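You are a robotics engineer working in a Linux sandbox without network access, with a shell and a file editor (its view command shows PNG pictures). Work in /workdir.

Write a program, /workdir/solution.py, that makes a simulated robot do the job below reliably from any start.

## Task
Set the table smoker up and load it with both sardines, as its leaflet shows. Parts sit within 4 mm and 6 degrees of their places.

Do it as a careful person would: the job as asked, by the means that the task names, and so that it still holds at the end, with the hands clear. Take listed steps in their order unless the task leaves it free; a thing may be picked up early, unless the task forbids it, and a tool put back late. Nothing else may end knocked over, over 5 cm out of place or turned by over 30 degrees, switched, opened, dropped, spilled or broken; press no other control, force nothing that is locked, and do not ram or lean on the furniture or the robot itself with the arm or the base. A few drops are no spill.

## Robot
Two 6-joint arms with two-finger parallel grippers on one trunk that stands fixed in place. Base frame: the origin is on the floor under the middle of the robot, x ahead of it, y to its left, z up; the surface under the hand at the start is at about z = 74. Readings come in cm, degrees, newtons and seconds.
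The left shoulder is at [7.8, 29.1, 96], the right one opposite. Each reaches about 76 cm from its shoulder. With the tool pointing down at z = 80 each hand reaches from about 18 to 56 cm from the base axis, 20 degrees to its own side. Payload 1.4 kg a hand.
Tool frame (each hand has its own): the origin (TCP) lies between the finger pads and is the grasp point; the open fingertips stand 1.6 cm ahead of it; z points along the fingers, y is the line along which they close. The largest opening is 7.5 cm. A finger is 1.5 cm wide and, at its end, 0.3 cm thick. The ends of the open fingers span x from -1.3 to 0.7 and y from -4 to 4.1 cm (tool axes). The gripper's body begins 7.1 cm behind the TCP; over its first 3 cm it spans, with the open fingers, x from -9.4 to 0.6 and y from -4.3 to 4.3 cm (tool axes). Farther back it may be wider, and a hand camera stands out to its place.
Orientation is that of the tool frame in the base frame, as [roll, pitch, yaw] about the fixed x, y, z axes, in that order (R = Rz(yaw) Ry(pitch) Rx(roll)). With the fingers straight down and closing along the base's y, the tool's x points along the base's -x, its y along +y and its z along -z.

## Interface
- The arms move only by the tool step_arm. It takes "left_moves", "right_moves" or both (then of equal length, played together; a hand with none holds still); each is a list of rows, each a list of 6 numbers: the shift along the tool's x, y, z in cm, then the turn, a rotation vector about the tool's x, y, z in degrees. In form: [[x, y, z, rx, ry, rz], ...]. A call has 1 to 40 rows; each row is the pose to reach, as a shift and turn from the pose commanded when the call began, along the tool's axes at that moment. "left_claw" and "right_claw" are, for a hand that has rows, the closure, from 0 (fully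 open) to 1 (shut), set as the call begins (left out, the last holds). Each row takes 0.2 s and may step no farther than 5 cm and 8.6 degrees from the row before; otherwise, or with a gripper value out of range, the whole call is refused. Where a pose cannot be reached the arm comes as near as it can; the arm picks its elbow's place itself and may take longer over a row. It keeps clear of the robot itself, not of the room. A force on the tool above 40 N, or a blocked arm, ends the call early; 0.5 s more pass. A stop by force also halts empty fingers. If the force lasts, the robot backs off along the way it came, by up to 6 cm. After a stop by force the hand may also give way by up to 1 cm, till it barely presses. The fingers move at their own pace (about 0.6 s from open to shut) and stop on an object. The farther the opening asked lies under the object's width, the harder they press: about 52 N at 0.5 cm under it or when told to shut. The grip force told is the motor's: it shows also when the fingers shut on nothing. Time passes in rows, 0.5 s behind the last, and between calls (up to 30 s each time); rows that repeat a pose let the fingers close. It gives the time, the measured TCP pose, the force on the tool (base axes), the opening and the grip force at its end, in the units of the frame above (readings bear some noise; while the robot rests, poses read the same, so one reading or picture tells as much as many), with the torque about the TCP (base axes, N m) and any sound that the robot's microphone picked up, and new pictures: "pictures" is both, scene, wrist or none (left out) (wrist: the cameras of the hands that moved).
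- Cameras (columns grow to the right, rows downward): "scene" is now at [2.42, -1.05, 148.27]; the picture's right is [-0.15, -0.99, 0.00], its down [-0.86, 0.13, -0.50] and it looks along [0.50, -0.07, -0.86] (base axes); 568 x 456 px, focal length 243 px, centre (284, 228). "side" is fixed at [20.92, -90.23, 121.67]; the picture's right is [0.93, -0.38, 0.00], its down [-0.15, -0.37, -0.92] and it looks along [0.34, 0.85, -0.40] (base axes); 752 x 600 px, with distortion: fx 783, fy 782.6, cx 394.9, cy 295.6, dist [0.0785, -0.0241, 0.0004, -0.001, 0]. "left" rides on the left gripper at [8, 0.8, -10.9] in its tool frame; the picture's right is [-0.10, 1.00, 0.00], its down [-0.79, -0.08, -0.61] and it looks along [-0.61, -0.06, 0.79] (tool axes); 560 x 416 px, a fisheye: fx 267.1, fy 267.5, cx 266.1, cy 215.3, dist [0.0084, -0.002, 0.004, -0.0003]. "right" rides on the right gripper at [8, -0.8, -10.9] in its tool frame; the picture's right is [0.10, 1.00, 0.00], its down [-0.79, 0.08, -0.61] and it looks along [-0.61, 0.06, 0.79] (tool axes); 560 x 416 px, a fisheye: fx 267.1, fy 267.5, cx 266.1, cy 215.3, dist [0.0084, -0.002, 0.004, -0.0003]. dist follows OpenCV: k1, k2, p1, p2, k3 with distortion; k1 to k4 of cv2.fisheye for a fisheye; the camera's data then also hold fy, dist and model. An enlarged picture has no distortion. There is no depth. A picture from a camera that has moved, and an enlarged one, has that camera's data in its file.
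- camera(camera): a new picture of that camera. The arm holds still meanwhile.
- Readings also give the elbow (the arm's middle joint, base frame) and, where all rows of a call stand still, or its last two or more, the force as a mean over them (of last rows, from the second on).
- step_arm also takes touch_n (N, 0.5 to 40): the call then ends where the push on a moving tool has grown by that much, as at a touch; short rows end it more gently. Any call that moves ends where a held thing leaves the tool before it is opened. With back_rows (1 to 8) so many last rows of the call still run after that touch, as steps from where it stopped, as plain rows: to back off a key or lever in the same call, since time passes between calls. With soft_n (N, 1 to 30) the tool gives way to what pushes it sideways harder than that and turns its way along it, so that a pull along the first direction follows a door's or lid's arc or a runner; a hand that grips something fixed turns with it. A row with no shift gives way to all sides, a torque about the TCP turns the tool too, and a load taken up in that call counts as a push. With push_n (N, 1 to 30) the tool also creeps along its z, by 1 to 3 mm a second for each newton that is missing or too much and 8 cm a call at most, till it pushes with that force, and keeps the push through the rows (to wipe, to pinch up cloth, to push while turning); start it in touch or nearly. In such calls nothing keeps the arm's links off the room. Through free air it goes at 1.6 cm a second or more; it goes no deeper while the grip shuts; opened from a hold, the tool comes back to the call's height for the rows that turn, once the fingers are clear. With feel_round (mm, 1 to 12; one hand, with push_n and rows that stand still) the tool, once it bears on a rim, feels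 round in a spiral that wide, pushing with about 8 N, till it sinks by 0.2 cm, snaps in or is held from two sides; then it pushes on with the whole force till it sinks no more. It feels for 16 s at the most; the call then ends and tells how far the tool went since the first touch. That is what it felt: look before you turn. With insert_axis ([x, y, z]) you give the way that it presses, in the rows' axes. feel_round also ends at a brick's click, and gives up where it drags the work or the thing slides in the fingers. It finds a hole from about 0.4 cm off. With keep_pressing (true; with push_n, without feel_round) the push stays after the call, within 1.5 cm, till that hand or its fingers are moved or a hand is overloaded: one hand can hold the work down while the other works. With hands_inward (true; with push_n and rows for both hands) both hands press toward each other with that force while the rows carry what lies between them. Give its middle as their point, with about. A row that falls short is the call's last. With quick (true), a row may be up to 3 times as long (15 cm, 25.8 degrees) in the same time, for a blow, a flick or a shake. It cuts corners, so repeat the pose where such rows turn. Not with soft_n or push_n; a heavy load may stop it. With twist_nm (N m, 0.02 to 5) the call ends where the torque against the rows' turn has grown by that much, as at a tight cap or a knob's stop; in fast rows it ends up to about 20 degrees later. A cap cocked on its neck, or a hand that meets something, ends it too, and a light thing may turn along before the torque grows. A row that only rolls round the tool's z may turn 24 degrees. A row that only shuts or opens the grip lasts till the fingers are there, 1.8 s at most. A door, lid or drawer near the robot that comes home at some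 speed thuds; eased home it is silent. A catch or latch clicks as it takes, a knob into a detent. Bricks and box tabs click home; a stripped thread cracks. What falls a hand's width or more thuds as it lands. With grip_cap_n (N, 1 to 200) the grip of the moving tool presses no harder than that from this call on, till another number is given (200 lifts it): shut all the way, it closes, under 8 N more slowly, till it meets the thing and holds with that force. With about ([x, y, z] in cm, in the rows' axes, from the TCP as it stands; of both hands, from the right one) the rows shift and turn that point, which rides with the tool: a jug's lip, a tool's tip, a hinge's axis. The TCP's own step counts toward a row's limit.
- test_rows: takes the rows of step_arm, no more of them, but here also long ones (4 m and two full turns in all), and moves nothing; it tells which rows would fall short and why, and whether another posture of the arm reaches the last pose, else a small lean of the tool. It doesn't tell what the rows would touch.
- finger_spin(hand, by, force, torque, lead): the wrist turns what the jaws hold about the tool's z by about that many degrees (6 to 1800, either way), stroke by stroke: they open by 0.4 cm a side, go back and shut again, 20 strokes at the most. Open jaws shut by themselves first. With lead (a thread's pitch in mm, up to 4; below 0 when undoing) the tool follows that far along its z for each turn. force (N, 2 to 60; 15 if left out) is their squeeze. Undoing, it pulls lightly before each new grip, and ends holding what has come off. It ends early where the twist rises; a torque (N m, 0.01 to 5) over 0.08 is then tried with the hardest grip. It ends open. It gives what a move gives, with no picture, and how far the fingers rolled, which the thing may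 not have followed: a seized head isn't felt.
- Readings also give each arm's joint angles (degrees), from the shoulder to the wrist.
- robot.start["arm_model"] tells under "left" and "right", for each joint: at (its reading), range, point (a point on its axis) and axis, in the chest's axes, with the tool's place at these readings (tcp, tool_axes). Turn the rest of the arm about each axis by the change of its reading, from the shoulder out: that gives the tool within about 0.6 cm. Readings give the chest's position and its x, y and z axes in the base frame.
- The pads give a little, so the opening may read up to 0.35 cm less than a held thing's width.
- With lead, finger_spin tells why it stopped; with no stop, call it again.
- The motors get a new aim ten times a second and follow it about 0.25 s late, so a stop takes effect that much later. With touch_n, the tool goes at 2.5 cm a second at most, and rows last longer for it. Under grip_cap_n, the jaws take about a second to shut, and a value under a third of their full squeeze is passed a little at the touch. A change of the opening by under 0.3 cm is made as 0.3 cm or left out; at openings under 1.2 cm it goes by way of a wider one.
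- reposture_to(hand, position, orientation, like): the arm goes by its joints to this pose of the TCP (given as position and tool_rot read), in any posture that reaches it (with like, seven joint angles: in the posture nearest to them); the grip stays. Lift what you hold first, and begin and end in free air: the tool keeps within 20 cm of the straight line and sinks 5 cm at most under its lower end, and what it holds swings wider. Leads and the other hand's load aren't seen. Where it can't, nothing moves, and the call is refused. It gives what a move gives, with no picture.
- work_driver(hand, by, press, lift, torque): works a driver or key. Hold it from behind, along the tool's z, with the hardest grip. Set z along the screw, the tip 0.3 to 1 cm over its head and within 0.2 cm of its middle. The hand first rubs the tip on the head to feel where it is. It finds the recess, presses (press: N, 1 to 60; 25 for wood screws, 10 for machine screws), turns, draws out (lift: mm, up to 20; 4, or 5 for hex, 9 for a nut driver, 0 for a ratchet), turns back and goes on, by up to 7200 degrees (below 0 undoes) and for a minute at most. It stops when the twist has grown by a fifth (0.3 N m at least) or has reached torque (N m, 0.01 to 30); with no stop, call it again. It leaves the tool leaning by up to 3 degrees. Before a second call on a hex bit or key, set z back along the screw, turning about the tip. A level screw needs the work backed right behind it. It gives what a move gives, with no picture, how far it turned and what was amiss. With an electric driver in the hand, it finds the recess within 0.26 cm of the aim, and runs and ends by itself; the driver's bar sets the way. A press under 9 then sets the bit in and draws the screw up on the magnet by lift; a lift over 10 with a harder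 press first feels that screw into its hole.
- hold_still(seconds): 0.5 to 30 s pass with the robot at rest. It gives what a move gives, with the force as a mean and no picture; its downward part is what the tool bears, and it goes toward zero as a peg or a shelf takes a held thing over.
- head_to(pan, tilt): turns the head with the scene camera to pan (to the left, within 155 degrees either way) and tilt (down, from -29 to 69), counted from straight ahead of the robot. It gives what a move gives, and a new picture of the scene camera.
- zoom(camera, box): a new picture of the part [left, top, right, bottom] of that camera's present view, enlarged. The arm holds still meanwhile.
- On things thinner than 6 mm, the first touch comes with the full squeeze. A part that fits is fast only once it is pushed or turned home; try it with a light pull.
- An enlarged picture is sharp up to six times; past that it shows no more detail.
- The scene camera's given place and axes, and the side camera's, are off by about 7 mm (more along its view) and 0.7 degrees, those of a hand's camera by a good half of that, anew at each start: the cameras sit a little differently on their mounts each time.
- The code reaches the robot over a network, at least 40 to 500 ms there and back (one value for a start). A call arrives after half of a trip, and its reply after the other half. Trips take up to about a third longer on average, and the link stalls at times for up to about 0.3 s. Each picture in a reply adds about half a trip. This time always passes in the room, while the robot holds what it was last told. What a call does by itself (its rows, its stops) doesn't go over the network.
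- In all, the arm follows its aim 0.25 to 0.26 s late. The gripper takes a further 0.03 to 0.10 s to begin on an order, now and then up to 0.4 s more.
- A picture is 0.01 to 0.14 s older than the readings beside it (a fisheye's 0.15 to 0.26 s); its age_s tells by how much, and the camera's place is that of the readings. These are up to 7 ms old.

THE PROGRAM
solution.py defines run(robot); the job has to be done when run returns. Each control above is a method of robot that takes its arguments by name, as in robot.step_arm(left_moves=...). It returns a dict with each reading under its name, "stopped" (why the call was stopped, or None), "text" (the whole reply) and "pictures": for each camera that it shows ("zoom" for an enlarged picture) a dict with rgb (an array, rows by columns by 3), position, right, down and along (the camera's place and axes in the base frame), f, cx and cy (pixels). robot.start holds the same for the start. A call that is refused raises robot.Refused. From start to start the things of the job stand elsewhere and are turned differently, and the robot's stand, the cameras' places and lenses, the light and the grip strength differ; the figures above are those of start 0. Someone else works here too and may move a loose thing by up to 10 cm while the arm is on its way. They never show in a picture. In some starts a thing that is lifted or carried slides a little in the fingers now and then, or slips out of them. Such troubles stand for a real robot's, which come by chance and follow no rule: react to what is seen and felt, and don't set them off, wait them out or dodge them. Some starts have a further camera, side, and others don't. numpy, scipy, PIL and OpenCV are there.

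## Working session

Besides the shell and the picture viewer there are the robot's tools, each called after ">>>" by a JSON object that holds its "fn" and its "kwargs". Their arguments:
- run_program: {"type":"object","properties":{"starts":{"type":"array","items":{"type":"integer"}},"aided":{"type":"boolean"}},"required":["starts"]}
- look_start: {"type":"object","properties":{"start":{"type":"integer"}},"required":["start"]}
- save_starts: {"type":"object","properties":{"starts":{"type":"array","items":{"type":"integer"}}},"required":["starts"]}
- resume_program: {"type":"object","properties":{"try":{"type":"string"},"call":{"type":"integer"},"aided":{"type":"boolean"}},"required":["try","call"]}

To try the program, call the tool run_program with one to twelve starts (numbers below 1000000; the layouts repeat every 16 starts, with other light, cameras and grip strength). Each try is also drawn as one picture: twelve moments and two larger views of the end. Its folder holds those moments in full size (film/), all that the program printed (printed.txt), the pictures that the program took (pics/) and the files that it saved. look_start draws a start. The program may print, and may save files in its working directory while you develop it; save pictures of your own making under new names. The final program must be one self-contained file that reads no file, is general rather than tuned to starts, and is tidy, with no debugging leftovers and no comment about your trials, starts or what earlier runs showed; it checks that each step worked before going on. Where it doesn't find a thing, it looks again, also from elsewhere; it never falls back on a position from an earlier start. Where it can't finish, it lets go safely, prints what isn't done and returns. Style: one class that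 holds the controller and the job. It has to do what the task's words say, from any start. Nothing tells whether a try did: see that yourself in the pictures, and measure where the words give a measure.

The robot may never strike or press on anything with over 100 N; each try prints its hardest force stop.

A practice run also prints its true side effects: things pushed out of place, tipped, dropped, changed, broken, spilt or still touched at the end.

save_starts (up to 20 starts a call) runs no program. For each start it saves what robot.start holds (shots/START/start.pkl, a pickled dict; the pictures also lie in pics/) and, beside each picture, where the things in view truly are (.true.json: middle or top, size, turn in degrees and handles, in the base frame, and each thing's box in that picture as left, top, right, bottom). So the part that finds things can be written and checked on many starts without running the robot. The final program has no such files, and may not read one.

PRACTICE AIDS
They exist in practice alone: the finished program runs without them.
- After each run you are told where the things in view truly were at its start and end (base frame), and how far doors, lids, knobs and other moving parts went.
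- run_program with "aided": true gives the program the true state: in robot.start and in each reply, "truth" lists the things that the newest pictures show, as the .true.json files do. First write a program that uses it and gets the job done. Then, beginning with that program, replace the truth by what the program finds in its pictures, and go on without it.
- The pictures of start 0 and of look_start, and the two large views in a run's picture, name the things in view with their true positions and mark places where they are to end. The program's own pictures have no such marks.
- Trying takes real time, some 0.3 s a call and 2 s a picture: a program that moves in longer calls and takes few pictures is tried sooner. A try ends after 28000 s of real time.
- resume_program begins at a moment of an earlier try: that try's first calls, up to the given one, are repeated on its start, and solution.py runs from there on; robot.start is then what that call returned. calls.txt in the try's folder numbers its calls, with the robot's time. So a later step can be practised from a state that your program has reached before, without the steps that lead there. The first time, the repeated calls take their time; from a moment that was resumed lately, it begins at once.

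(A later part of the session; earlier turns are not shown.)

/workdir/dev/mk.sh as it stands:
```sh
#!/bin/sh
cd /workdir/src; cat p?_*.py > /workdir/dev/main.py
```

```bash
cd /workdir; cat src/p2_shapes.py src/p3_vision.py
```

```text
# ---------------------------------------------------------------- shapes
# Each has its origin in the middle of its foot and its x axis along its length. Lines, circles (radius, z) and the
# flanks of rods (end, end, radius) or of a fish's body (x, half width) are what a camera sees as edges; along gaps it
# should see none. Boxes and tubes (inner radius, outer radius, z0, z1) hide what is behind them, lattices other parts only.

Shape = namedtuple('Shape', 'lines boxes circles rods tubes body lattices gaps', defaults=((),) * 8)


def mirrored(items, axes=(0, 1)):
    items = [np.array(item, float) for item in items]
    for axis in axes:
        items += [item * np.where(np.arange(3) == axis, -1, 1) for item in items]
    return items


def path(*points):
    return list(zip(points[:-1], points[1:]))


def rectangle(x, y, z, corner=0.0):
    return (mirrored([((x, corner - y, z), (x, y - corner, z))], (0,))
            + mirrored([((corner - x, y, z), (x - corner, y, z))], (1,)))


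def block(x, y, z0, z1):
    return rectangle(x, y, z1) + rectangle(x, y, z0) + mirrored([((x, y, z0), (x, y, z1))])


def upright(radius, z0, z1):
    return (0, 0, z0), (0, 0, z1), radius


def stand_shape():
    post = (path((7.7, 6.4, .42), (7.7, 6.4, 7.4), (9.8, 6.4, 7.4), (9.8, 4.3, 7.4), (9.8, 4.3, .42))
            + path((7.7, 6, .42), (7.7, 6, 7.4), (9.4, 6, 7.4), (9.4, 4.3, 7.4), (9.4, 4.3, .42))
            + path((9.8, 6.4, 0), (9.8, 6.4, 7.4)))
    bar = [((x, -y, z), (x, y, z)) for x, y in ((7.25, 6), (9.8, 4.3)) for z in (5.75, 6.15)]
    base = mirrored([((-7.7, 6.4, .42), (7.7, 6.4, .42))], (1,)) + mirrored([((9.8, -4.3, .42), (9.8, 4.3, .42))], (0,))
    return Shape(lines=rectangle(9.8, 6.4, 0) + base + mirrored(post) + mirrored(bar, (0,)),
                 boxes=[((-9.8, -6.4, 0), (9.8, 6.4, .42))] + mirrored([((7.25, -6.2, 5.75), (9.8, 6.2, 6.15))], (0,))
                 + mirrored([((7.7, 6, 0), (9.8, 6.4, 7.4)), ((9.4, 4.3, 0), (9.8, 6.4, 7.4))]),
                 circles=[(2.7, 1.25), (3.1, 1.25), (2.7, .42), (3.1, .42)], tubes=[(2.7, 3.1, 0, 1.25)])


def pan_shape():
    ledge = [((x, -5.6, z), (x, 5.6, z)) for x, z in ((7.95, 4.05), (7.95, 3.75), (9, 4.05))]
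    handle = [((10.6, -2, z), (10.6, 2, z)) for z in (5.3, 6.55)]
    rims = [line for size in ((9.2, 5.8, 7.8), (9, 5.6, 7.8), (9.2, 5.8, 0), (9, 5.57, .33)) for line in rectangle(*size, .4)]
    end = [((9, -5.6, 0), (9.2, 5.6, 7.8)), ((7.95, -5.6, 3.75), (9, 5.6, 4.05)), ((9.2, -2, 5.4), (10.6, 2, 6.6))]
    return Shape(lines=rims + mirrored([((9.15, 5.68, 0), (9.15, 5.68, 7.8))]) + mirrored(ledge + handle, (0,)),
                 boxes=[((-9.2, -5.8, 0), (9.2, 5.8, .2))] + mirrored(end, (0,))
                 + mirrored([((-9, 5.6, 0), (9, 5.8, 7.8))], (1,)),
                 circles=[(2.45, .75), (2.8, .75), (2.45, .2), (2.8, .2)], tubes=[(2.45, 2.8, 0, .75)])


def plate_shape():
    legs = (mirrored([((7.65, -5.3, 0), (7.65, 5.3, 0))], (0,))
            + mirrored([((7.65, 5.3, 0), (7.65, 5.3, 2.5)), ((7.38, 5.3, 0), (7.38, 5.3, 2.23))]))
    return Shape(lines=rectangle(7.65, 5.3, 2.5) + legs + mirrored([((-7.38, 5.3, 2.23), (7.38, 5.3, 2.23))], (1,))
                 + block(2, .18, 2.5, 3.4),
                 boxes=[((-7.65, -5.3, 2.23), (7.65, 5.3, 2.5)), ((-2, -.18, 2.5), (2, .18, 3.4))]
                 + mirrored([((7.38, -5.3, 0), (7.65, 5.3, 2.5))], (0,)))


def rack_shape():
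    wires = mirrored([((x, 2.8, .3), (x, 4.3, .3)) for x in np.linspace(-7.93, 7.93, 11)], (1,))
    return Shape(lines=block(2.45, .15, .4, 2.97), boxes=[((-2.45, -.15, .4), (2.45, .15, 2.97))],
                 rods=[(*rod, .15) for rod in rectangle(8.55, 5.15, .15, .3)] + [(*wire, .1) for wire in wires],
                 lattices=[((-8.7, -5.3, 0), (8.7, 5.3, .4))], gaps=mirrored([((x, -4.5, .2), (x, 4.5, .2)) for x in (9.1, 9.4)], (0,)))


def fingers_shape(opening):
    """The edges of the fingers that their camera sees, in the tool frame."""
    y = opening / 2
    return Shape(lines=mirrored(path((.9, y + .12, -5.25), (.9, y, -1.4), (.9, y, 1.25), (.9, y + .2, 1.25),
                                     (.9, y + .6, -1.4), (.9, y + 2.3, -5.55)), (1,)))


def gripper_shape(opening):
    """What the hand and forearm hide, in the tool frame."""
    y = opening / 2
    finger = [((back, y, z0), (1, y + thick, z1))
              for z0, z1, back, thick in ((0, 1.6, -2, .5), (-1.5, 0, -3.4, .8), (-3, -1.5, -5, 1.4), (-6, -3, -9.4, 2.4))]
    return Shape(boxes=mirrored(finger, (1,)) + [((-9.4, -4.5, -9), (1, 4.5, -5.5)), ((-8, -3.5, -26), (-.9, 3.5, -7))])


SHAPES = {
    'stand': stand_shape(),
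    'pan': pan_shape(),
    'plate': plate_shape(),
    'burner': Shape(circles=[(2.5, 0), (2.5, 2.5), (1.65, 3), (1.65, 3.6), (1.35, 3.6)],
                    rods=[upright(2.5, 0, 2.5), upright(1.65, 3, 3.6)], tubes=[(0, 2.5, 0, 2.5), (0, 1.65, 0, 3.6)]),
    'cup': Shape(circles=[(2.25, 0), (2.25, 2), (2.12, 2), (2.12, 1.7)], rods=[upright(2.25, 0, 2)],
                 tubes=[(0, 2.25, 0, 1.7), (2.12, 2.25, 0, 2)]),
    'rack': rack_shape(),
    'lid': Shape(lines=rectangle(8.7, 5.3, 0), gaps=rectangle(8.7, 5.3, 1.05, 1),
                 boxes=[((-9.27, -5.87, .8), (9.27, 5.87, 1.05)), ((-8.7, -5.3, 0), (8.7, 5.3, .8))],
                 rods=[upright(1.4, 2.1, 3.6)] + [(*rod, .14) for rod in rectangle(9.28, 5.88, .925)],
                 circles=[(1.4, 2.1), (1.4, 3.6)], tubes=[(0, 1.4, 2.1, 3.6)]),
    'tray': Shape(lines=rectangle(8, 6.25, .8, 1.2) + rectangle(7.75, 6, .9, 1.2), boxes=[((-7.7, -6, 0), (7.7, 6, .4))],
                  lattices=mirrored([((7.75, -6.25, 0), (8, 6.25, .9))], (0,)) + mirrored([((-8, 6, 0), (8, 6.25, .9))], (1,))),
    'sardine': Shape(lines=mirrored(path((5.2, .42, .8), (7.03, 1.41, .8), (5.77, 0, .8)), (1,)) + path((-6.8, -.15, .8), (-6.8, .15, .8)),
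                     body=[(-6.8, .15), (-6.55, .38), (-5.6, .85), (-4, 1.19), (-1.7, 1.33), (1, 1.23), (3.3, .84), (5.2, .31)],
                     boxes=[((-4, -.8, .35), (1, .8, 1.25))], lattices=[((-5, -1.3, .5), (2.5, 1.3, 1.1)), ((-6.8, -.9, 0), (6.8, .9, 1.6))]),
}


def kind(name):
    return name.split()[0]


def outline(shape, eye, step):
    """Points along the shape's edges as seen from eye, their directions, and a number for each edge, below zero for gaps."""
    lines = [np.array(line, float) for line in shape.lines]
    for side in (-1, 1):
        for a, b, r in shape.rods:
            ends = np.array([a, b], float)
            axis = (ends[1] - ends[0]) / np.linalg.norm(ends[1] - ends[0])
            toward = eye - ends[0] - axis * (axis @ (eye - ends[0]))
            far = max(np.linalg.norm(toward), r)
            lines.append(ends + r / far * (r / far * toward + side * np.sqrt(1 - (r / far) ** 2) * np.cross(axis, toward)))
        if shape.body:
            x, r = np.array(shape.body).T
            y, z = eye[1], (eye[2] - .75) / .59
            a = np.arctan2(z, y) + side * np.arccos(np.clip((r + np.gradient(r, x) * (eye[0] - x)) / np.hypot(y, z), -.8, .8))
            lines += [np.array(line) for line in path(*np.c_[x, r * np.cos(a), .75 + .59 * r * np.sin(a)])]
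    points, ways, numbers = [], [], []
    for number, (a, b) in enumerate([*shape.gaps, *lines], -len(shape.gaps)):
        length = np.linalg.norm(b - a)
        n = max(1, int(length / step))
        points.append(a + (np.arange(n)[:, None] + .5) / n * (b - a))
        ways.append(np.tile((b - a) / length, (n, 1)))
        numbers.append(np.full(n, number))
    for number, (r, z) in enumerate(shape.circles):
        n = max(16, int(2 * np.pi * r / step))
        a = (np.arange(n) + .5) * 2 * np.pi / n
        points.append(np.c_[r * np.cos(a), r * np.sin(a), np.full(n, z)])
        ways.append(np.c_[-np.sin(a), np.cos(a), 0 * a])
        numbers.append(len(lines) + 4 * number + np.arange(n) * 4 // n)
    return np.vstack(points), np.vstack(ways), np.concatenate(numbers)


def hidden(shape, points, eye, grow):
    """Which points the shape hides from eye: grown a little for other things, shrunk for its own edges."""
    ray = eye - points
    ray[np.abs(ray) < 1e-9] = 1e-9
    result = np.zeros(len(points), bool)
    if shape.boxes:
        boxes = np.sort([*shape.boxes, *shape.lattices * (grow > 0)], axis=1)
        a, b = ((boxes[:, 0] - grow - points[:, None]) / ray[:, None], (boxes[:, 1] + grow - points[:, None]) / ray[:, None])
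        result |= (np.maximum(np.minimum(a, b).max(2), 0) < np.minimum(np.maximum(a, b).min(2), 1)).any(1)
    for inner, outer, z0, z1 in shape.tubes:
        a, b = (z0 - grow - points[:, 2]) / ray[:, 2], (z1 + grow - points[:, 2]) / ray[:, 2]
        enter, leave = np.maximum(np.minimum(a, b), 0), np.minimum(np.maximum(a, b), 1)
        closest = np.clip(-(points[:, :2] * ray[:, :2]).sum(1) / (ray[:, :2] ** 2).sum(1), enter, leave)
        r = [np.linalg.norm(points[:, :2] + t[:, None] * ray[:, :2], axis=1) for t in (enter, leave, closest)]
        result |= (enter < leave) & (r[2] < outer + grow) & (np.maximum(r[0], r[1]) > (inner - grow if inner else -1))
    return result


def distance(shape, points):
    """From points to the shape; zero inside it."""
    result = np.full(points.shape[:-1], np.inf)
    for box in list(shape.boxes) + list(shape.lattices):
        low, high = np.sort(box, axis=0)
        result = np.minimum(result, (np.maximum(np.maximum(low - points, points - high), 0) ** 2).sum(-1))
    for inner, outer, z0, z1 in shape.tubes:
        r, z = np.hypot(points[..., 0], points[..., 1]), points[..., 2]
        result = np.minimum(result, (r - np.clip(r, inner, outer)) ** 2 + (z - np.clip(z, z0, z1)) ** 2)
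    return np.sqrt(result)


def room(points, things):
    """From points to the nearest of things, a list of (kind, pose)."""
    result = np.full(points.shape[:-1], 9.0)
    for what, T in things:
        local = apply(inv(T), points.reshape(-1, 3)).reshape(points.shape)
        near = (np.abs(local[..., :2]) < HALF_SIZE[what] + 4).all(-1) & (local[..., 2] < 12)
        result[near] = np.minimum(result[near], distance(SHAPES[what], local[near]))
    return result


SKELETON = {what: outline(shape._replace(gaps=()), np.array([0, 0, 50.]), 1.2)[0] for what, shape in SHAPES.items()}
HALF_SIZE = {what: np.abs(points[:, :2]).max(0) for what, points in SKELETON.items()}


# ---------------------------------------------------------------- pictures

DIRECTIONS = 12
Match = namedtuple('Match', 'pose share score count information pull')


def camera_pose(picture):
    u, _, v = np.linalg.svd(np.array([picture['right'], picture['down'], picture['along']], float).T)
    return pose(picture['position'], u @ v)


def project(picture, points):
    """Pixels of points given in the camera's frame."""
    if picture.get('model') == 'fisheye':
        r = np.hypot(points[..., 0], points[..., 1]) + 1e-9
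        a = np.arctan2(r, points[..., 2])
        scale = a * np.polyval(np.r_[np.array(picture['dist'])[::-1], 1], a * a) / r
    else:
        scale = 1 / np.maximum(points[..., 2], 1e-3)
    focal = np.array([picture['f'], picture.get('fy', picture['f'])])
    return points[..., :2] * scale[..., None] * focal + [picture['cx'] - .5, picture['cy'] - .5]


def in_view(picture, points):
    pixels = project(picture, points)
    inside = ((pixels > 2) & (pixels < np.array(picture['rgb'].shape[1::-1]) - 3)).all(-1)
    return inside & (points[..., 2] > np.maximum(.56 * np.linalg.norm(points, axis=-1), 1))


def with_edges(picture, cover=(), fish=None):
    """The picture with its gradient tensor and, for each direction, the distance to the nearest edge in quarter pixels.
    Edges are left out within the hull of cover, points in the camera's frame. For a fish at that distance, thin bright
    lines such as wires are left out too, and the blue-green of its back counts for more."""
    light = np.log(picture['rgb'].astype(np.float32) + 30)
    if fish:
        wire = cv2.getStructuringElement(cv2.MORPH_ELLIPSE, (int(.45 * picture['f'] / fish) // 2 * 2 + 1,) * 2)
        light = np.dstack([cv2.morphologyEx(light.mean(2), cv2.MORPH_OPEN, wire),
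                           4 * cv2.GaussianBlur(light[..., 1:].mean(2) - light[..., 0], (0, 0), 1.2)])
    light = cv2.GaussianBlur(light, (0, 0), .9)
    gx, gy = cv2.Scharr(light, -1, 1, 0) / 32, cv2.Scharr(light, -1, 0, 1) / 32
    xx, xy, yy = (gx * gx).mean(2), (gx * gy).mean(2), (gy * gy).mean(2)
    angle, strength = .5 * np.arctan2(2 * xy, xx - yy), np.sqrt(np.hypot(2 * xy, xx - yy))
    noise = max(.008, 3 * float(np.percentile(strength, 35)))
    if len(cover):
        mask = np.ones_like(strength)
        cv2.fillConvexPoly(mask, cv2.convexHull(np.clip(project(picture, cover), -2000, 2000).astype(np.int32)), 0)
        mask = cv2.erode(mask, np.ones((9, 9)))
        xx, xy, yy, strength = xx * mask, xy * mask, yy * mask, strength * mask
    x, y = np.meshgrid(*(np.arange(n, dtype=np.float32) for n in strength.shape[::-1]))
    ridge = strength > noise
    for side in (-1, 1):
        ridge &= strength >= cv2.remap(strength, x + side * np.cos(angle), y + side * np.sin(angle), cv2.INTER_LINEAR)
    nearest = []
    for k in range(DIRECTIONS):
        on = ridge & (np.cos(2 * (angle - k * np.pi / DIRECTIONS)) > np.cos(2.2 * np.pi / DIRECTIONS))
        on &= cv2.boxFilter(on.astype(np.uint8), -1, (5, 5), normalize=False) >= 4
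        nearest.append(np.minimum(4 * cv2.distanceTransform((~on).astype(np.uint8), cv2.DIST_L2, 3), 255))
    return dict(picture, cover=cover, tensor=np.dstack([xx, xy, yy]), noise=noise, nearest=np.array(nearest, np.uint8))


def seen_edges(picture, members, T, blockers, count):
    """Edge points of members, (shape, pose in a frame that is at T from the camera), which neither they nor
    blockers, (shape, pose from the camera, margin), hide; with their directions and edge numbers."""
    found = []
    blockers = list(blockers) + [(shape, T @ M, -.02) for shape, M in members]
    for index, (shape, M) in enumerate(members):
        points, ways, numbers = outline(shape, inv(T @ M)[:3, 3], .15 if shape.body else .3)
        found.append((apply(M, points), ways @ M[:3, :3].T, np.where(numbers < 0, -1, numbers + 1000 * index)))
    points, ways, numbers = (np.concatenate(column) for column in zip(*found))
    keep = np.flatnonzero(in_view(picture, apply(T, points)))
    for shape, B, margin in blockers:
        keep = keep[~hidden(shape, apply(inv(B) @ T, points[keep]), inv(B)[:3, 3], margin)]
    keep = keep[np.linspace(0, len(keep) - 1, min(count, len(keep))).astype(int)]
    return points[keep], ways[keep], numbers[keep]


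def linearised(picture, T, points, ways):
    """Pixels of edge points, the edges' normals there, and how the pixels move with a nudge of T."""
    placed = apply(T, points)
    pixels = project(picture, placed)
    slope = np.stack([project(picture, placed + step) - pixels for step in np.eye(3) * 1e-3], -1) * 1e3
    along = (slope @ (ways @ T[:3, :3].T)[..., None])[..., 0]
    along /= np.linalg.norm(along, axis=1)[:, None] + 1e-9
    return pixels, np.c_[-along[:, 1], along[:, 0]], np.concatenate([slope, np.cross((placed - T[:3, 3])[:, None], slope)], -1)


def direction_bins(normals):
    return np.round(np.arctan2(normals[:, 1], normals[:, 0]) / np.pi * DIRECTIONS).astype(int) % DIRECTIONS


def signs(numbers):
    return np.where(numbers < 0, -1, 1)


def search(picture, members, T0, covariance, blockers, tries=1200):
    """The pose near T0 whose edges lie closest to the picture's, by an annealed random search."""
    random = np.random.default_rng(0)
    root = np.linalg.cholesky(covariance + 1e-10 * np.eye(6))
    height, width = picture['rgb'].shape[:2]
    best, pool, blur = np.zeros(6), None, None
    while True:
        T = nudge(T0, root @ best)
        points, ways, numbers = seen_edges(picture, members, T, blockers, 200)
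        if len(points) < 12:
            return T
        pixels, normals, slope = linearised(picture, T, points, ways)
        slope = slope @ root
        across = np.einsum('ni,nij->nj', normals, slope)
        stiffness = across.T @ across / len(points)
        if pool is None:
            if np.trace(stiffness) < .7:
                return T
            blur = float(np.clip(np.sqrt(np.trace(stiffness)) / 3, 1.5, 9))
            pool = np.vstack([best, 1.3 * random.standard_normal((2 * tries, 6))])
        else:
            steps = random.standard_normal((tries, 6)) @ np.linalg.cholesky(np.linalg.inv(2 * np.eye(6) + stiffness / blur ** 2)).T
            pool = np.vstack([pool, pool[(random.random(tries) ** 2 * len(pool)).astype(int)] + steps * random.uniform(.3, 1.2, (tries, 1))])
        x, y = (np.clip(pixels[:, i] + (pool - best) @ slope[:, i].T + .5, 0, size - 1).astype(int) for i, size in enumerate((width, height)))
        gain = 1 / (1 + (np.arange(256) / 4 / blur) ** 2)
        score = gain[picture['nearest'].ravel()[(direction_bins(normals) * height + y) * width + x]] @ signs(numbers) / len(points)
        pool = pool[np.argsort(.004 * (pool ** 2).sum(1) - score)[:60]]
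        best = pool[0]
        if blur < 1.1:
            return nudge(T0, root @ best)
        blur *= .72


def edge_offsets(picture, pixels, normals, reach):
    """How far along its normal each point is from an edge of the picture (99 for none), and that edge's weight."""
    steps = np.arange(-reach - .5, reach + .6, .5)
    places = (pixels[:, None] + steps[:, None] * normals[:, None]).astype(np.float32)
    xx, xy, yy = np.moveaxis(cv2.remap(picture['tensor'], places[..., 0], places[..., 1], cv2.INTER_LINEAR), -1, 0)
    nx, ny = normals[:, :1], normals[:, 1:]
    across = xx * nx * nx + 2 * xy * nx * ny + yy * ny * ny
    profile = cv2.GaussianBlur(np.sqrt(np.maximum(across - 4 * (xx + yy - across), 0)).astype(np.float32), (5, 1), .9)
    before, here, after = profile[:, :-2], profile[:, 1:-1], profile[:, 2:]
    peak = (here >= before) & (here > after) & (here > .8 * picture['noise'])
    offset = steps[1:-1] + .25 * (before - after) / np.minimum(before - 2 * here + after, -1e-9)
    weight = here / (here + 2 * picture['noise'])
    chosen = np.arange(len(pixels)), np.where(peak, weight / (1 + (2 * offset / reach) ** 2), 0).argmax(1)
    return np.where(peak[chosen], offset[chosen], 99.), weight[chosen] * peak[chosen]


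def match(picture, members, T0, covariance, blockers=()):
    """Fits members, expected at T0 from the camera, to the picture's edges. Gives the pose, the share of their edge
    points that met an edge, a finer score, and the evidence on the nudge from T0 as an information matrix and vector."""
    T = search(picture, members, T0, covariance, blockers)
    prior = np.linalg.inv(covariance + 1e-10 * np.eye(6))
    for turn_number, reach in enumerate((3, 3, 2.5, 2.5, 2, 2)):
        if turn_number % 3 == 0:
            points, ways, numbers = seen_edges(picture, members, T, blockers, 600)
        if len(points) < 12:
            return Match(T0, 0., 0., 0, np.zeros((6, 6)), np.zeros(6))
        pixels, normals, slope = linearised(picture, T, points, ways)
        across = np.einsum('ni,nij->nj', normals, slope)
        offset, weight = edge_offsets(picture, pixels, normals, reach)
        variance = .3 ** 2 + (.03 * np.linalg.norm(across[:, :3], axis=1)) ** 2
        _, edge, size = np.unique(numbers, return_inverse=True, return_counts=True)
        weighted = across.T * weight * (numbers >= 0) / variance / (1 + offset ** 2 / (4 * variance)) ** 2 / (2 + size[edge] / 4)
        information, pull = weighted @ across, weighted @ (offset + across @ between(T0, T))
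        T = nudge(T0, np.linalg.solve(information + prior, pull))
    met = np.abs(offset[numbers >= 0]) < 1.5
    return Match(T, met.sum() / max(len(met), 1), np.mean(signs(numbers) / (1 + offset ** 2)), len(met), information, pull)


def tempered(found, floor):
    """A match's evidence, made no surer than the covariance floor allows."""
    softening = np.linalg.inv(np.eye(6) + found.information @ floor)
    return softening @ found.information, softening @ found.pull


def from_above(picture, camera, region):
    """The picture as its camera would take it looking straight down, cut to a region (x0, x1, y0, y1) of the table."""
    x0, x1, y0, y1 = region
    above, scale = pose(camera[:3, 3], np.diag([1., -1, -1])), 9
    view = dict(f=scale * (camera[2, 3] - TABLE), cx=scale * (camera[0, 3] - x0), cy=scale * (y1 - camera[1, 3]))
    x, y = np.meshgrid(np.arange(x0, x1, 1 / scale) + .5 / scale, np.arange(y1, y0, -1 / scale) - .5 / scale)
    pixels = project(picture, apply(inv(camera), np.dstack([x, y, np.full_like(x, TABLE)]))).astype(np.float32)
    rgb = cv2.remap(picture['rgb'], pixels[..., 0], pixels[..., 1], cv2.INTER_LINEAR, borderMode=cv2.BORDER_REFLECT)
    return with_edges(dict(view, rgb=rgb)), above


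def candidates(view, above, region, what, members, level, count):
    """The likeliest places for a part, with what it bears, lying flat at that level, in a view from above."""
    step = .4 if what in ROUND or what == 'sardine' else .8
    xs, ys = np.arange(region[0], region[1], step), np.arange(region[2], region[3], step)
    yaws = [0] if what in ROUND else range(0, 360 if what == 'sardine' else 180, 5)
    gain = (1 / (1 + (np.arange(256) / 4 / (5 * step)) ** 2)).astype(np.float32)
    gains = gain[np.pad(view['nearest'], ((0, 0), (1, 1), (1, 1)), constant_values=255)]
    scores = np.zeros((len(yaws), len(ys), len(xs)), np.float32)
    for score, yaw in zip(scores, yaws):
        T = inv(above) @ flat(xs.mean(), ys.mean(), level, yaw)
        points, ways, numbers = seen_edges(view, members, T, (), 100)
        pixels, normals, slope = linearised(view, T, points, ways)
        for (u, v), k, scale, sign in zip(pixels + 1.5, direction_bins(normals), slope[:, 0, 0], signs(numbers)):
            rows = np.clip(v - scale * (ys - ys.mean()), 0, gains.shape[1] - 1).astype(int)
            columns = np.clip(u + scale * (xs - xs.mean()), 0, gains.shape[2] - 1).astype(int)
            score += int(sign) * gains[k][rows][:, columns]
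    places = []
    for _ in range(count):
        k, j, i = np.unravel_index(scores.argmax(), scores.shape)
        places.append(flat(xs[i], ys[j], level, yaws[k]))
        alike = np.abs((np.array(yaws) - yaws[k] + 180) % 360 - 180) < 100
        scores[np.ix_(alike | (what != 'sardine'), np.abs(ys - ys[j]) < 2.5, np.abs(xs - xs[i]) < 2.5)] = 0
    return places
```

```bash
cd /workdir; cat dev/tracer.py; cat dev/tr.sh; cat dev/ed.py
```

```text
"""development wrapper: logs what main.SmokerJob does into trace.txt and a tape for replay"""
import main, pickle, time, traceback, os, builtins
from main import *
np.set_printoptions(linewidth=220,suppress=True)
NAME={'smoker stand':'stand','spirit burner':'burner','smoke pan':'pan','wood chip cup':'cup','drip plate':'plate','wire rack':'rack','smoker lid':'lid','sardine tray':'tray','sardine':'sardine'}
MID={'stand':3.7,'burner':1.8,'pan':3.9,'cup':1,'plate':1.7,'rack':1.5,'sardine':.8,'lid':1.9,'tray':.45}
def f(a,n=2): return '['+' '.join('%.*f'%(n,v) for v in np.ravel(a)).replace('0.','.') +']' if n==2 and np.abs(a).max()<9.9 else '['+' '.join('%.*f'%(n,v) for v in np.ravel(a))+']'
def six(d): return f(d[:3])+f(np.degrees(d[3:]),1)
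def lean(g): return -round(np.degrees(np.arcsin(g.pose[2,0])))
def centre(s,n): return apply(s.world(n),[0,0,MID[kind(n)]])
def true_of(s,truth,n):
    c=[t for t in truth or () if NAME.get(t['name'])==kind(n)]
    if not c: return None
    t=min(c,key=lambda t:np.linalg.norm(t['centre']-centre(s,n)))
    return t if kind(n)!='sardine' or np.linalg.norm(t['centre']-centre(s,n))<4 else None
def rel_error(s,truth,a,b):
    """error of a's place relative to b, in b's axes, and of the relative yaw; true relative place"""
    A,B=true_of(s,truth,a),true_of(s,truth,b)
    if not A or not B: return None
    tr=flat(yaw=-B['yaw'])[:3,:3]@(np.array(A['centre'])-B['centre']); e=flat(yaw=-heading(s.world(b)))[:3,:3]@(centre(s,a)-centre(s,b))
    if abs((B['yaw']-heading(s.world(b))+180)%360-180)>90: tr=tr*[-1,-1,1]
    y=((heading(s.world(a))-heading(s.world(b)))-(A['yaw']-B['yaw'])+90)%180-90
    return np.r_[e-tr,y*(kind(a) not in ROUND)],np.r_[tr[:2],tr[2]+MID[kind(b)]-MID[kind(a)]-SEATS[kind(a)].height,((A['yaw']-B['yaw']+90)%180-90)*(kind(a) not in ROUND),A.get('tilt',0)]
class Traced(SmokerJob):
    def __init__(s,robot):
        s.out=open('trace.txt','w'); s.n=0; s.t0=time.time(); s.clock=0; s.moves=[]; s.events=[]; s.truth=None; s.tape=[]; s.jumps=[]; s.inobs=False; s.trims=0; s.depth=0
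        main.print=lambda *a:(s.log('TROUBLE',' '.join(map(str,a))[:90]),s.events.append((round(s.clock),' '.join(map(str,a)).replace('hand was stopped: stopped in row','').replace('the ','')[:46])))
        super().__init__(robot)
    def log(s,*a): builtins.print(*a,file=s.out,flush=True)
    def taped(s,op,*a,fn=None):
        if not s.depth: s.tape.append((op,a,dict(unsure=set(s.unsure),lost=set(s.lost),given_scene=s.given.get('scene'),known=set(s.local),done=list(s.done))))
        s.depth+=1
        try: return fn()
        finally: s.depth-=1
    def note(s,r):
        s.clock=r.get('clock',s.clock); s.reply=r; s.truth=r.get('truth',s.truth)
        odd={k:v for k,v in r.items() if 'reach' in k or 'sound' in k or 'heard' in k or 'micro' in k}
        if odd: s.log('  !!',odd)
        return s.taped('note',{k:v for k,v in r.items() if k not in('pictures','text','truth','arm_model')},fn=lambda:SmokerJob.note(s,r))
    def put(s,name,parent,T,c):
        old=s.relative(parent,name)[0] if name in s.local and name in PARTS and not (parent and name in s.chain(parent)) else None
        s.taped('put',name,parent,T,c,old,fn=lambda:SmokerJob.put(s,name,parent,T,c))
    def lay_flat(s,*a): s.taped('lay_flat',*a,fn=lambda:SmokerJob.lay_flat(s,*a))
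    def doubt(s,name,c):
        if s.inobs and np.any(c): s.jumps.append(name)
        s.taped('doubt',name,c,fn=lambda:SmokerJob.doubt(s,name,c))
    def look(s,hand,*focus):
        r=s.robot.camera(camera=hand); s.truth=r.get('truth',s.truth)
        return s.observe(hand+' camera',r['pictures'][hand],focus)
    def enlarge(s,points):
        z=s.robot.zoom
        class R:
            def zoom(_,**k):
                r=z(**k); s.truth=r.get('truth',s.truth); return r
        keep,s.robot=s.robot,R()
        try: return super().enlarge(points)
        finally: s.robot=keep
    def observe(s,camera,picture,focus):
        s.n+=1; before={n:s.world(n) for n in s.local}; s.jumps=[]; s.inobs=True
        state=pickle.dumps({k:getattr(s,k) for k in('parent','local','given','covariance','opening','unsure','done','lost')})
        sh=s.taped('observe',camera,s.n,focus,s.truth,fn=lambda:SmokerJob.observe(s,camera,picture,focus)); s.inobs=False
        os.makedirs('obs',exist_ok=True)
        pickle.dump(dict(camera=camera,picture={k:(v if k!='rgb' else cv2.imencode('.png',v)[1]) for k,v in picture.items()},focus=focus,state=state,after={n:inv(s.world(camera))@s.world(n) for n in s.local},opening=dict(s.opening)),open('obs/%03d.pkl'%s.n,'wb'))
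        h=camera.split()[0]
        txt=' '.join('%s%s%s%.0f'%(n[:3]+n[-1]*(' ' in n),'J'*(n in s.jumps),'*' if n in focus else ' ',100*v*LEAST_SHARE[kind(n)]) for n,v in sh.items() if n in focus or v<.6)
        mv=' '.join(six(between(inv(before[camera])@before[n],inv(s.world(camera))@s.world(n))) for n in focus[:1] if n in s.local)
        e=rel_error(s,s.truth,*focus[:2]) if len(focus)>=2 and h=='scene' else None
        s.log('   #%d %s %s %s'%(s.n,h[0],txt+' handJ*'*any(x in s.jumps for x in HANDS),mv),'err'+f(e[0][:3])+'%.1f'%e[0][3] if e else '')
        return sh
    def drive(s,hand,route):
        q0=joints(hand,s.given[hand])[:6]
        super().drive(hand,route)
        q1=joints(hand,s.given[hand])[:6]; e=between(forward(hand,route[-1]),s.given[hand])
        s.moves.append(dict(hand=hand,q0=q0,route=np.array(route),q1=q1,aim=joints(hand,s.command[hand])[:6],free=not getattr(s,'low',0),load=[n for n in PARTS if n in s.local and s.parent[n]==hand],sag=s.sag(hand,q1),F=s.reply.get(hand+'_wrist_force'),lag=s.lag[hand].copy()))
        s.log('     drive' if len(route)==3 else '  move',hand[0],len(route),'dq',f(route[-1]-q0,1),'qerr',f(q1-route[-1],1),'err',f(e[:3]),'F',f(s.reply[hand+'_wrist_force'],0))
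    def state(s,frame,points,goal):
        m=s.miss(frame,points,goal); return '%s side %.2f z%s'%(f(m.mean(0)[:2]),np.linalg.norm(m[:,:2],axis=1).max(),f([-m[:,2].max(),-m[:,2].min()]))
    def trim(s,frame,points,goal,w):
        s.trims+=1; super().trim(frame,points,goal,w); s.log('      ->',s.state(frame,points,goal))
    def steer(s,frame,points,goal,watch,a):
        t=s.trims; super().steer(frame,points,goal,watch,a); s.log(' steer',frame,s.trims-t,s.state(frame,points,goal()))
    def lower(s,frame,points,above,level,a):
        t=s.trims; s.low=1
        try: h=super().lower(frame,points,above,level,a)
        finally: s.low=0
        s.log(' lower',frame,'%.1f'%level,s.trims-t,s.state(frame,points,above(level)),'F',f(s.reply[s.holder(frame)+'_wrist_force'],0)); return h
    def grip(s,hand,opening,*a):
        super().grip(hand,opening,*a); s.log('  grip',hand,'%.1f'%opening,'->',s.opening[hand],s.reply[hand+'_grip_force'])
    def pick(s,name,hand,grasp):
        s.log('PICK',name,hand,'lean',lean(grasp),f(grasp.centre,1),'side %.0f'%heading(s.world(name)@grasp.pose),'t=%.0f'%s.clock)
        return super().pick(name,hand,grasp)
    def seat(s,place,far):
        goal=s.world(SEATS[kind(s.hold.name)].support)@place
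        s.log('SEAT',s.hold.name,'far' if far else 'NEAR',f(goal[:3,3],1),'strain %.1f'%strain(s.hold.hand,goal@inv(s.local[s.hold.name])))
        if not far: s.events.append((round(s.clock),'reseat '+s.hold.name))
        return super().seat(place,far)
    def put_down(s,goal):
        s.log('PUT',s.hold.name,f(goal[:3,3],1),'%.0f'%heading(goal)); s.events.append((round(s.clock),'put '+s.hold.name))
        return super().put_down(goal)
    def drop(s):
        z=s.world(s.hold.name)[2,3]; super().drop(); s.log('DROP',s.hold.name,'from %.1f'%z,f(s.world(s.hold.name)[:3,3],1))
    def arrange(s):
        a=s.world('stand'); r=super().arrange()
        if r: s.log('ARRANGED',f(a[:2,3],1),'%.0f'%heading(a),'->',f(s.world('stand')[:2,3],1),'%.0f'%heading(s.world('stand')))
        return r
    def take_stock(s):
        super().take_stock()
        bad=[]
        for n in PARTS:
            t=true_of(s,s.truth,n)
            if t and np.linalg.norm((centre(s,n)-t['centre'])[:2])>2.5: bad.append(n)
        if bad: s.log('WRONG',bad)
    def seated(s,name):
        r=super().seated(name); e=rel_error(s,s.truth,name,SEATS[kind(name)].support)
        if (name in s.done)!=r or (not r and s.offset(name)[0]<3): s.log('SEATED' if r else 'UNSEATED',name,f(s.offset(name)),'true '+f(e[1],1)+' err'+f(e[0]) if e else '')
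        return r
    def find(s):
        names=[n for n in PARTS if n in s.lost]
        try: super().find()
        finally: s.log('FOUND',' '.join('%s%s%.0f'%(n[:3],f(s.world(n)[:2,3],0),heading(s.world(n))) for n in names if n not in s.lost),'missing',s.lost or '')
def run(robot):
    j=Traced(robot)
    try: j.run()
    except Exception:
        j.log(traceback.format_exc()); print(traceback.format_exc()[-400:])
    j.log('END')
    pickle.dump(j.moves,open('moves.pkl','wb')); pickle.dump((j.tape,{h:j.given[h+' camera'] for h in HANDS}),open('tape.pkl','wb'))
    print('done',len(j.done),'looks',j.n,'real %.0f'%(time.time()-j.t0),j.events)
#!/bin/sh
# tr.sh run level [from-pattern] [lines]; level 0: steps, 1: +steer/lower, 2: +looks/moves, 3: all
case $2 in 0) F='^[A-Z]\|^  !!';; 1) F='^[^ ]\|^ [^ ]\|^  !!\|J\*';; 2) F='^ \{0,3\}[^ ]';; *) F='.';; esac
awk -v p="${3:-FOUND}" 'index($0,p){f=1} f' $(ls -d /workdir/runs/$1* | head -1)/trace.txt | grep "$F" | cut -c1-170 | head -${4:-90}
class F:
    def __init__(s,n): import glob; s.p=glob.glob('/workdir/src/p%d_*.py'%n)[0] if isinstance(n,int) else n; s.s=open(s.p).read()
    def sub(s,a,b):
        assert s.s.count(a)>=1,a
        s.s=s.s.replace(a,b); s.save(); return s
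    def cut(s,a,b,new):
        i=s.s.index(a); j=s.s.index(b,i) if b else len(s.s); s.s=s.s[:i]+new+s.s[j:]; s.save(); return s
    def save(s): open(s.p,'w').write(s.s)
```

```bash
cd /workdir; for r in 4 43 5 6 7 9; do echo == $r; grep -n "TROUBLE" runs/014_start$r/trace.txt | cut -c1-120; done
```

```text
== 4
314:TROUBLE the cup is not where it was
343:TROUBLE the cup is not in the hand as it was
870:TROUBLE the right hand was stopped: stopped in row 4 (right hand): the arm was blocked (hand on so
903:TROUBLE the sardine 2 is not where it was
916:TROUBLE the sardine 1 is not where it was
928:TROUBLE the sardine 1 is not where it was
971:TROUBLE the sardine 1 is not in the hand as it was
1108:TROUBLE the sardine 2 is not in the hand as it was
1115:TROUBLE the right hand was stopped: stopped in row 20 (right hand): the held thing left the tool; 
1257:TROUBLE The smoker is set up and loaded.
== 43
75:TROUBLE the plate is not where it was
232:TROUBLE the right hand was stopped: stopped in row 12 (right hand): the arm was blocked; the comma
249:TROUBLE the right hand was stopped: stopped in row 4 (right hand): the arm was blocked; the comman
321:TROUBLE the right hand was stopped: stopped in row 12 (right hand): the arm was blocked; the comma
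1187:TROUBLE the sardine 1 is not in the hand as it was
1415:TROUBLE The smoker is set up and loaded.
== 5
349:TROUBLE the right hand was stopped: stopped in row 7 (right hand): the held thing left the tool; t
656:TROUBLE the sardine 1 is not where it was
671:TROUBLE the sardine 1 is not where it was
683:TROUBLE the sardine 1 is not where it was
693:TROUBLE the sardine 1 is not where it was
703:TROUBLE the sardine 1 is not where it was
705:TROUBLE Not done: sardine 1, sardine 2, lid
== 6
620:TROUBLE the sardine 2 is not where it was
688:TROUBLE The smoker is set up and loaded.
== 7
88:TROUBLE the right hand was stopped: stopped in row 6 (right hand): the held thing left the tool; t
116:TROUBLE the right hand was stopped: stopped in row 12 (right hand): the held thing left the tool; 
422:TROUBLE the cup is not in the hand as it was
530:TROUBLE the right hand was stopped: stopped in row 8 (right hand): the held thing left the tool; t
760:TROUBLE the sardine 1 is not in the hand as it was
924:TROUBLE the sardine 2 is not in the hand as it was
1083:TROUBLE the fingers shut to 1.98 cm on the sardine 2
1096:TROUBLE the sardine 2 is not where it was
1217:TROUBLE The smoker is set up and loaded.
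== 9
299:TROUBLE the plate is not where it was
654:TROUBLE The smoker is set up and loaded.
```

```bash
cd /workdir; sed -n '285,350p' runs/014_start4/trace.txt | grep -v "drive\|  ->" | cut -c1-160; echo; sed -n '405,426p' runs/014_start7/trace.txt | grep -v "drive\|  ->" | cut -c1-160; echo; sed -n '280,305p' runs/014_start9/trace.txt | grep -v "drive\|  ->" | cut -c1-160; echo;  sed -n '62,80p' runs/014_start43/trace.txt | grep -v "drive\|  ->" | cut -c1-160; cat dev/ov.py | head -30
```

```text
 lower pan 0.0 8 [-.25 -.03] side 0.26 z[-.10 .20] F [-10 7 -2]
   #74 l pan*70 [.01 .01 -.01][0.0 0.1 0.0] 
   #75 s sta*81 pan*89 [-.03 .04 .05][-0.1 -0.1 -0.0] err[-.06 -.09 .06]-0.0
  grip left 2.0 -> 2.0 0.0
  move l 12 dq [-0.0 2.4 -16.9 14.6 0.0 -0.0] qerr [-0.0 0.4 -0.3 0.9 0.1 -0.0] err [-.22 .18 -.24] F [-10 6 -3]
   #76 l pan*69 [.06 -.14 -.03][1.3 0.9 1.0] 
  move l 27 dq [54.9 -52.0 69.4 -5.1 28.4 -46.3] qerr [-0.0 0.5 0.3 0.2 -0.1 -0.4] err [-.18 -.11 -.31] F [-5 -1 -3]
   #77 s   
   #78 s   
   #79 s sta*85 pan*82 [-.00 .01 .01][-0.0 0.1 -0.1] err[-.06 -.04 .03]0.1
   #80 s sta*86 [.00 -.00 -.00][0.0 0.0 -0.0] err[.01 .05 -.01]-0.0
   #81 s pan*83 sta*83 [-.00 .00 -.00][0.0 0.0 -0.0] err[-.03 -.05 .00]0.1
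SEATED pan [.22 .00 .19 .08] true [-0.1 -0.1 -0.0 0.0 0.0] err[-.03 -.05 .00 .08]
PICK cup right lean 15 [0.0 0.0 1.4] side -120 t=392
  move r 22 dq [49.8 11.7 17.6 -43.1 8.2 -10.0] qerr [0.1 0.2 0.8 0.1 0.6 -0.3] err [-.62 -.13 -.39] F [-1 0 2]
  grip right 6.4 -> 6.35 0.1
   #82 r cup*58 [.59 -.21 .21][0.7 0.7 0.7] 
  move r 8 dq [0.5 7.8 2.7 -10.6 -0.4 1.0] qerr [-0.2 -0.2 -0.1 0.2 -0.7 0.3] err [.18 -.22 .11] F [1 -2 3]
   #83 r cup*0 [.03 -.00 -.07][-0.0 -0.1 -0.0] 
TROUBLE the cup is not where it was
  move r 23 dq [-51.3 -18.6 -22.0 53.8 -5.9 7.5] qerr [0.0 0.4 -0.9 -0.4 -0.0 0.2] err [.52 -.15 .16] F [-4 2 -3]
   #84 s   
   #85 s cup 7  
   #86 s cup*2 [.00 .00 .00][0.0 0.0 0.0] 
   #87 s cup*74 [-.01 .02 -.01][0.0 0.0 -0.0] 
FOUND cup[36 -16]0 missing 
PICK cup right lean 35 [0.0 0.0 1.4] side -150 t=416
  move r 20 dq [40.2 1.9 35.4 -72.3 5.5 11.1] qerr [0.3 -0.1 0.3 0.9 0.0 0.3] err [-.61 -.03 -.27] F [0 -0 4]
  grip right 6.4 -> 6.35 0.1
   #88 r cup*69 [.09 -.20 .05][0.4 0.1 -0.0] 
  move r 9 dq [-0.1 11.5 3.5 -15.6 -0.2 -0.2] qerr [-0.4 0.5 -0.2 -0.0 -0.1 -0.4] err [.10 -.26 -.18] F [-0 0 4]
   #89 r cup*64 [-.16 -.08 -.02][-0.1 -0.5 0.1] 
   #90 r cup*66 [.04 .02 .03][-0.1 0.1 -0.0] 
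 steer right 1 [.06 .10] side 0.13 z[.07 .09]
 lower right 0.1 2 [-.09 -.10] side 0.14 z[.07 .10] F [-1 1 4]
   #91 r cup*65 [.05 -.02 -.02][-0.1 0.1 0.0] 
  grip right 0.0 -> 4.38 14.1
  move r 9 dq [0.0 -8.2 -1.8 10.0 -0.0 0.0] qerr [0.0 -0.4 -0.3 -1.1 -0.1 0.1] err [.70 .31 .57] F [-0 -0 -4]
   #92 r cup*76 [.02 .03 .04][-0.6 0.0 -0.1] 
SEAT cup far [48.5 -6.0 80.6] strain 0.0
  move r 35 dq [11.2 23.8 -55.1 41.4 -29.8 48.9] qerr [0.0 -0.4 0.1 0.2 -0.0 0.0] err [-.09 -.05 .20] F [1 0 2]
   #93 r cup*5 pan*83 sta*73 [.00 .00 -.00][0.0 0.0 -0.0] 
TROUBLE the cup is not in the hand as it was
  move r 39 dq [-51.3 -31.7 17.3 42.5 24.1 -60.7] qerr [0.3 0.5 0.1 -0.0 -0.2 0.4] err [-.02 .12 -.22] F [-4 2 -2]
   #94 s   
   #95 s   
PUT cup [36.0 -16.0 74.0] 0
  move r 33 dq [40.0 9.1 35.5 -77.4 4.5 11.5] qerr [0.3 0.1 0.1 0.1 -0.1 0.3] err [-.17 .09 -.10] F [1 -0 2]
   #96 r cupJ*75 [.05 -.58 .23][1.0 -0.1 0.4] 
   #97 s  [.00 .00 .00][0.0 0.0 0.0] 

 lower cup 0.0 6 [.03 .02] side 0.04 z[.12 .33] F [-3 -0 4]
   #123 r pan*77 sta*89 [-.00 .04 .01][-0.2 -0.0 -0.0] 
   #124 s pan*82 sta*79 [.00 -.00 -.00][0.0 -0.0 -0.0] err[.03 -.13 .14]0.0
   #125 r cup*41 pan*73 sta*87 [-.00 -.00 -.00][0.0 -0.0 0.0] 
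TROUBLE the cup is not in the hand as it was
  move r 36 dq [-30.0 -49.0 41.9 20.4 16.2 -61.9] qerr [0.2 -0.8 -0.0 -0.3 -0.3 0.2] err [.08 -.04 .29] F [6 0 2]
   #126 s   
   #127 s   
   #128 s tra*100 [.00 .00 -.00][0.0 -0.0 -0.0] 

 lower cup 0.0 4 [-.13 -.07] side 0.15 z[-.11 -.05] F [-5 -2 2]
   #91 r pan*68 [-.00 -.01 .00][0.0 0.0 -0.0] 
   #92 s pan*73 sta*83 [-.00 .00 -.00][0.1 0.0 -0.0] err[.10 .03 -.17]-0.0
  grip right 5.5 -> 5.49 0.1
  move r 12 dq [0.0 -2.5 -8.3 10.7 -0.0 0.0] qerr [0.0 0.3 -0.4 -0.1 0.0 -0.0] err [.16 .11 -.05] F [1 1 -3]
   #93 r cup*73 [.11 -.13 -.11][-0.3 0.4 0.4] 
  move r 28 dq [-44.3 -46.2 45.3 26.5 7.2 -30.0] qerr [0.1 -1.2 0.1 0.1 -0.0 0.2] err [-.09 .06 .44] F [4 -1 1]
   #94 s   
   #95 s   
   #96 s pan*76 sta*82 cup*73 [.01 .01 -.01][0.0 0.2 -0.2] err[-.08 .03 -.02]-0.0
   #97 s cup*69 pan*75 sta*82 [.00 .00 -.00][0.0 -0.0 -0.0] err[-.09 .02 -.00]-0.0
SEATED cup [.02 .00 .03 .00] true [0.1 -0.0 -0.0 -0.0 0.0] err[-.09 .02 -.00 -.00]
PICK plate right lean 30 [0.0 0.0 3.0] side 177 t=540
  move r 26 dq [26.1 47.1 -36.3 -39.2 -6.0 27.3] qerr [-0.0 -0.4 0.6 -0.4 -0.1 0.0] err [-.06 -.07 .05] F [1 -0 2]
  grip right 2.8 -> 2.8 0.0
   #98 r pla*0 [.31 -.05 .12][0.5 -0.2 -0.9] 
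TROUBLE the plate is not where it was
  move r 25 dq [-24.7 -46.1 35.8 39.8 5.3 -26.4] qerr [0.2 -0.8 -0.1 0.2 0.0 0.1] err [-.02 .12 .36] F [5 -0 0]
   #99 s   
   #100 s pla 1  
   #101 s pla*1 [-.00 .00 -.00][-0.0 -0.0 0.0] 
   #102 s pla*90 [-.02 -.00 -.00][-0.0 -0.1 -0.2] 
FOUND pla[64 -30]176 missing 

  grip right 6.2 -> 6.19 0.1
  move r 12 dq [0.0 -4.4 -4.3 8.6 0.0 -0.0] qerr [0.1 0.2 0.6 0.2 -0.0 -0.1] err [-.34 -.13 -.60] F [0 1 -4]
   #24 r bur*70 [.08 -.08 .02][-0.4 0.1 0.2] 
  move r 33 dq [-46.3 -59.3 52.3 47.7 7.0 -24.6] qerr [0.0 -0.8 -0.1 0.5 -0.3 -0.3] err [-.20 -.04 .40] F [1 1 -2]
   #25 s   
   #26 s   
   #27 s sta*86 bur*91 [-.01 .01 .00][-0.1 -0.1 0.1] err[.04 .06 .04]-0.0
   #28 s bur*91 sta*86 [-.00 .01 .00][0.0 -0.0 0.0] err[.03 .04 .01]-0.0
SEATED burner [.08 .01 .06 .00] true [-0.1 0.0 0.0 0.0 0.0] err[.03 .04 .01 -.00]
PICK plate right lean 25 [0.0 0.0 3.0] side -178 t=132
  move r 26 dq [22.6 53.7 -52.2 -27.4 -0.7 22.2] qerr [0.0 0.4 -0.4 0.2 -0.1 -0.1] err [.02 .02 -.18] F [0 -0 2]
  grip right 6.0 -> 5.88 0.1
   #29 r plaJ*79 [4.71 2.97 6.12][0.8 -3.6 1.3] 
TROUBLE the plate is not where it was
  move r 25 dq [-22.3 -53.3 52.7 26.5 1.5 -20.7] qerr [-0.3 -1.2 0.3 0.4 0.0 -0.2] err [-.35 -.04 .37] F [5 -1 2]
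   #30 s   
   #31 s   
PICK plate right lean 40 [0.0 0.0 3.0] side 177 t=182
  move r 29 dq [28.4 59.7 -57.8 -41.3 -8.5 28.7] qerr [-0.2 -0.1 -0.1 0.3 0.2 -0.1] err [-.05 -.22 .02] F [1 -1 2]
"""ov.py run out n1 n2 ... : overlays of fitted poses on logged pictures"""
import sys,glob,pickle
from main import *
def load(run,n):
    d=pickle.load(open(sorted(glob.glob('/workdir/runs/%s*/obs/%03d.pkl'%(run,n)),key=len)[0],'rb'))
    d['picture']['rgb']=cv2.imdecode(d['picture']['rgb'],1); return d
COL=[(255,0,0),(0,255,0),(0,255,255),(255,255,0),(255,0,255),(255,128,0)]
def draw(d,k=1.,raw=False):
    p=d['picture']; im=cv2.resize(p['rgb'],None,fx=k,fy=k,interpolation=cv2.INTER_CUBIC)
    A=d['after']
    if not raw:
      for i,n in enumerate(x for x in A if x in PARTS):
        bl=[(SHAPES[kind(o)],A[o],-.02) for o in A if o in PARTS and o!=n]+[(gripper_shape(d['opening'][h]),A[h],.1) for h in HANDS]
        pts=seen_edges(p,[(SHAPES[kind(n)],EYE)],A[n],bl,260)[0]
        for u,v in project(p,apply(A[n],pts)): cv2.circle(im,(int((u+.5)*k*4-2),int((v+.5)*k*4-2)),3,COL[i%6],-1,cv2.LINE_AA,2)
    return im
if __name__=='__main__':
    run,out=sys.argv[1:3]; ims=[]; k=1.; cols=2
    for a in sys.argv[3:]:
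        if a[0]=='k': k=float(a[1:]); continue
        if a[0]=='c': cols=int(a[1:]); continue
        im=draw(load(run,int(a.strip('r'))),k,'r' in a); c=np.zeros((int(456*k),int(568*k),3),np.uint8); c[:im.shape[0],:im.shape[1]]=im[:c.shape[0],:c.shape[1]]
        cv2.putText(c,a,(4,16),0,.5,(255,255,0),1); ims.append(c)
    while len(ims)%cols: ims.append(0*ims[0])
    cv2.imwrite('/workdir/v/'+out,np.vstack([np.hstack(ims[i:i+cols]) for i in range(0,len(ims),cols)])[...,::-1])
```

```bash
cd /workdir/dev; sh mk.sh; export OMP_NUM_THREADS=1; python3 ov.py 014_start4/ a.png c2 k1 92 93 2>&1 | tail -1;  python3 ov.py 014_start4 a.png c2 k1 92 93; python3 ov.py 014_start7 b.png c2 k1 123 125; python3 -c "
import cv2,numpy as np
cv2.imwrite('/workdir/v/a.png',np.vstack([cv2.imread('/workdir/v/a.png'),cv2.imread('/workdir/v/b.png')]))"; sed -n '385,408p' /workdir/runs/014_start7/trace.txt | grep -v "drive\|  ->" | cut -c1-160
```

```text
IndexError: list index out of range
 lower right 0.1 2 [.07 -.03] side 0.08 z[-.04 .03] F [-4 -2 1]
   #117 r  [-.01 -.17 .06][0.1 -0.0 -0.2] 
  grip right 0.0 -> 4.4 13.0
  move r 9 dq [0.0 -0.3 -0.7 0.9 -0.0 -0.0] qerr [-0.0 -0.0 -1.1 0.8 -0.1 0.1] err [.22 .01 .54] F [-2 -0 -5]
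   #118 r cup*50 [.02 .03 -.04][-0.1 -0.1 0.4] 
SEAT cup NEAR [53.5 -19.7 80.7] strain 0.0
   #119 r pan*73 sta*87 [-.01 -.01 .00][0.0 -0.0 0.1] 
   #120 s pan*82 sta*77 [-.00 .00 -.00][0.0 -0.0 -0.0] err[.09 -.12 .07]0.0
   #121 r cup*54 pan*72 sta*89 [.01 -.01 -.02][-0.1 0.0 -0.0] 
   #122 s pan*82 sta*78 [-.00 .00 -.00][0.0 -0.0 -0.0] err[.03 -.17 .11]0.0
 steer cup 2 [.02 -.09] side 0.10 z[-.20 .03]
```

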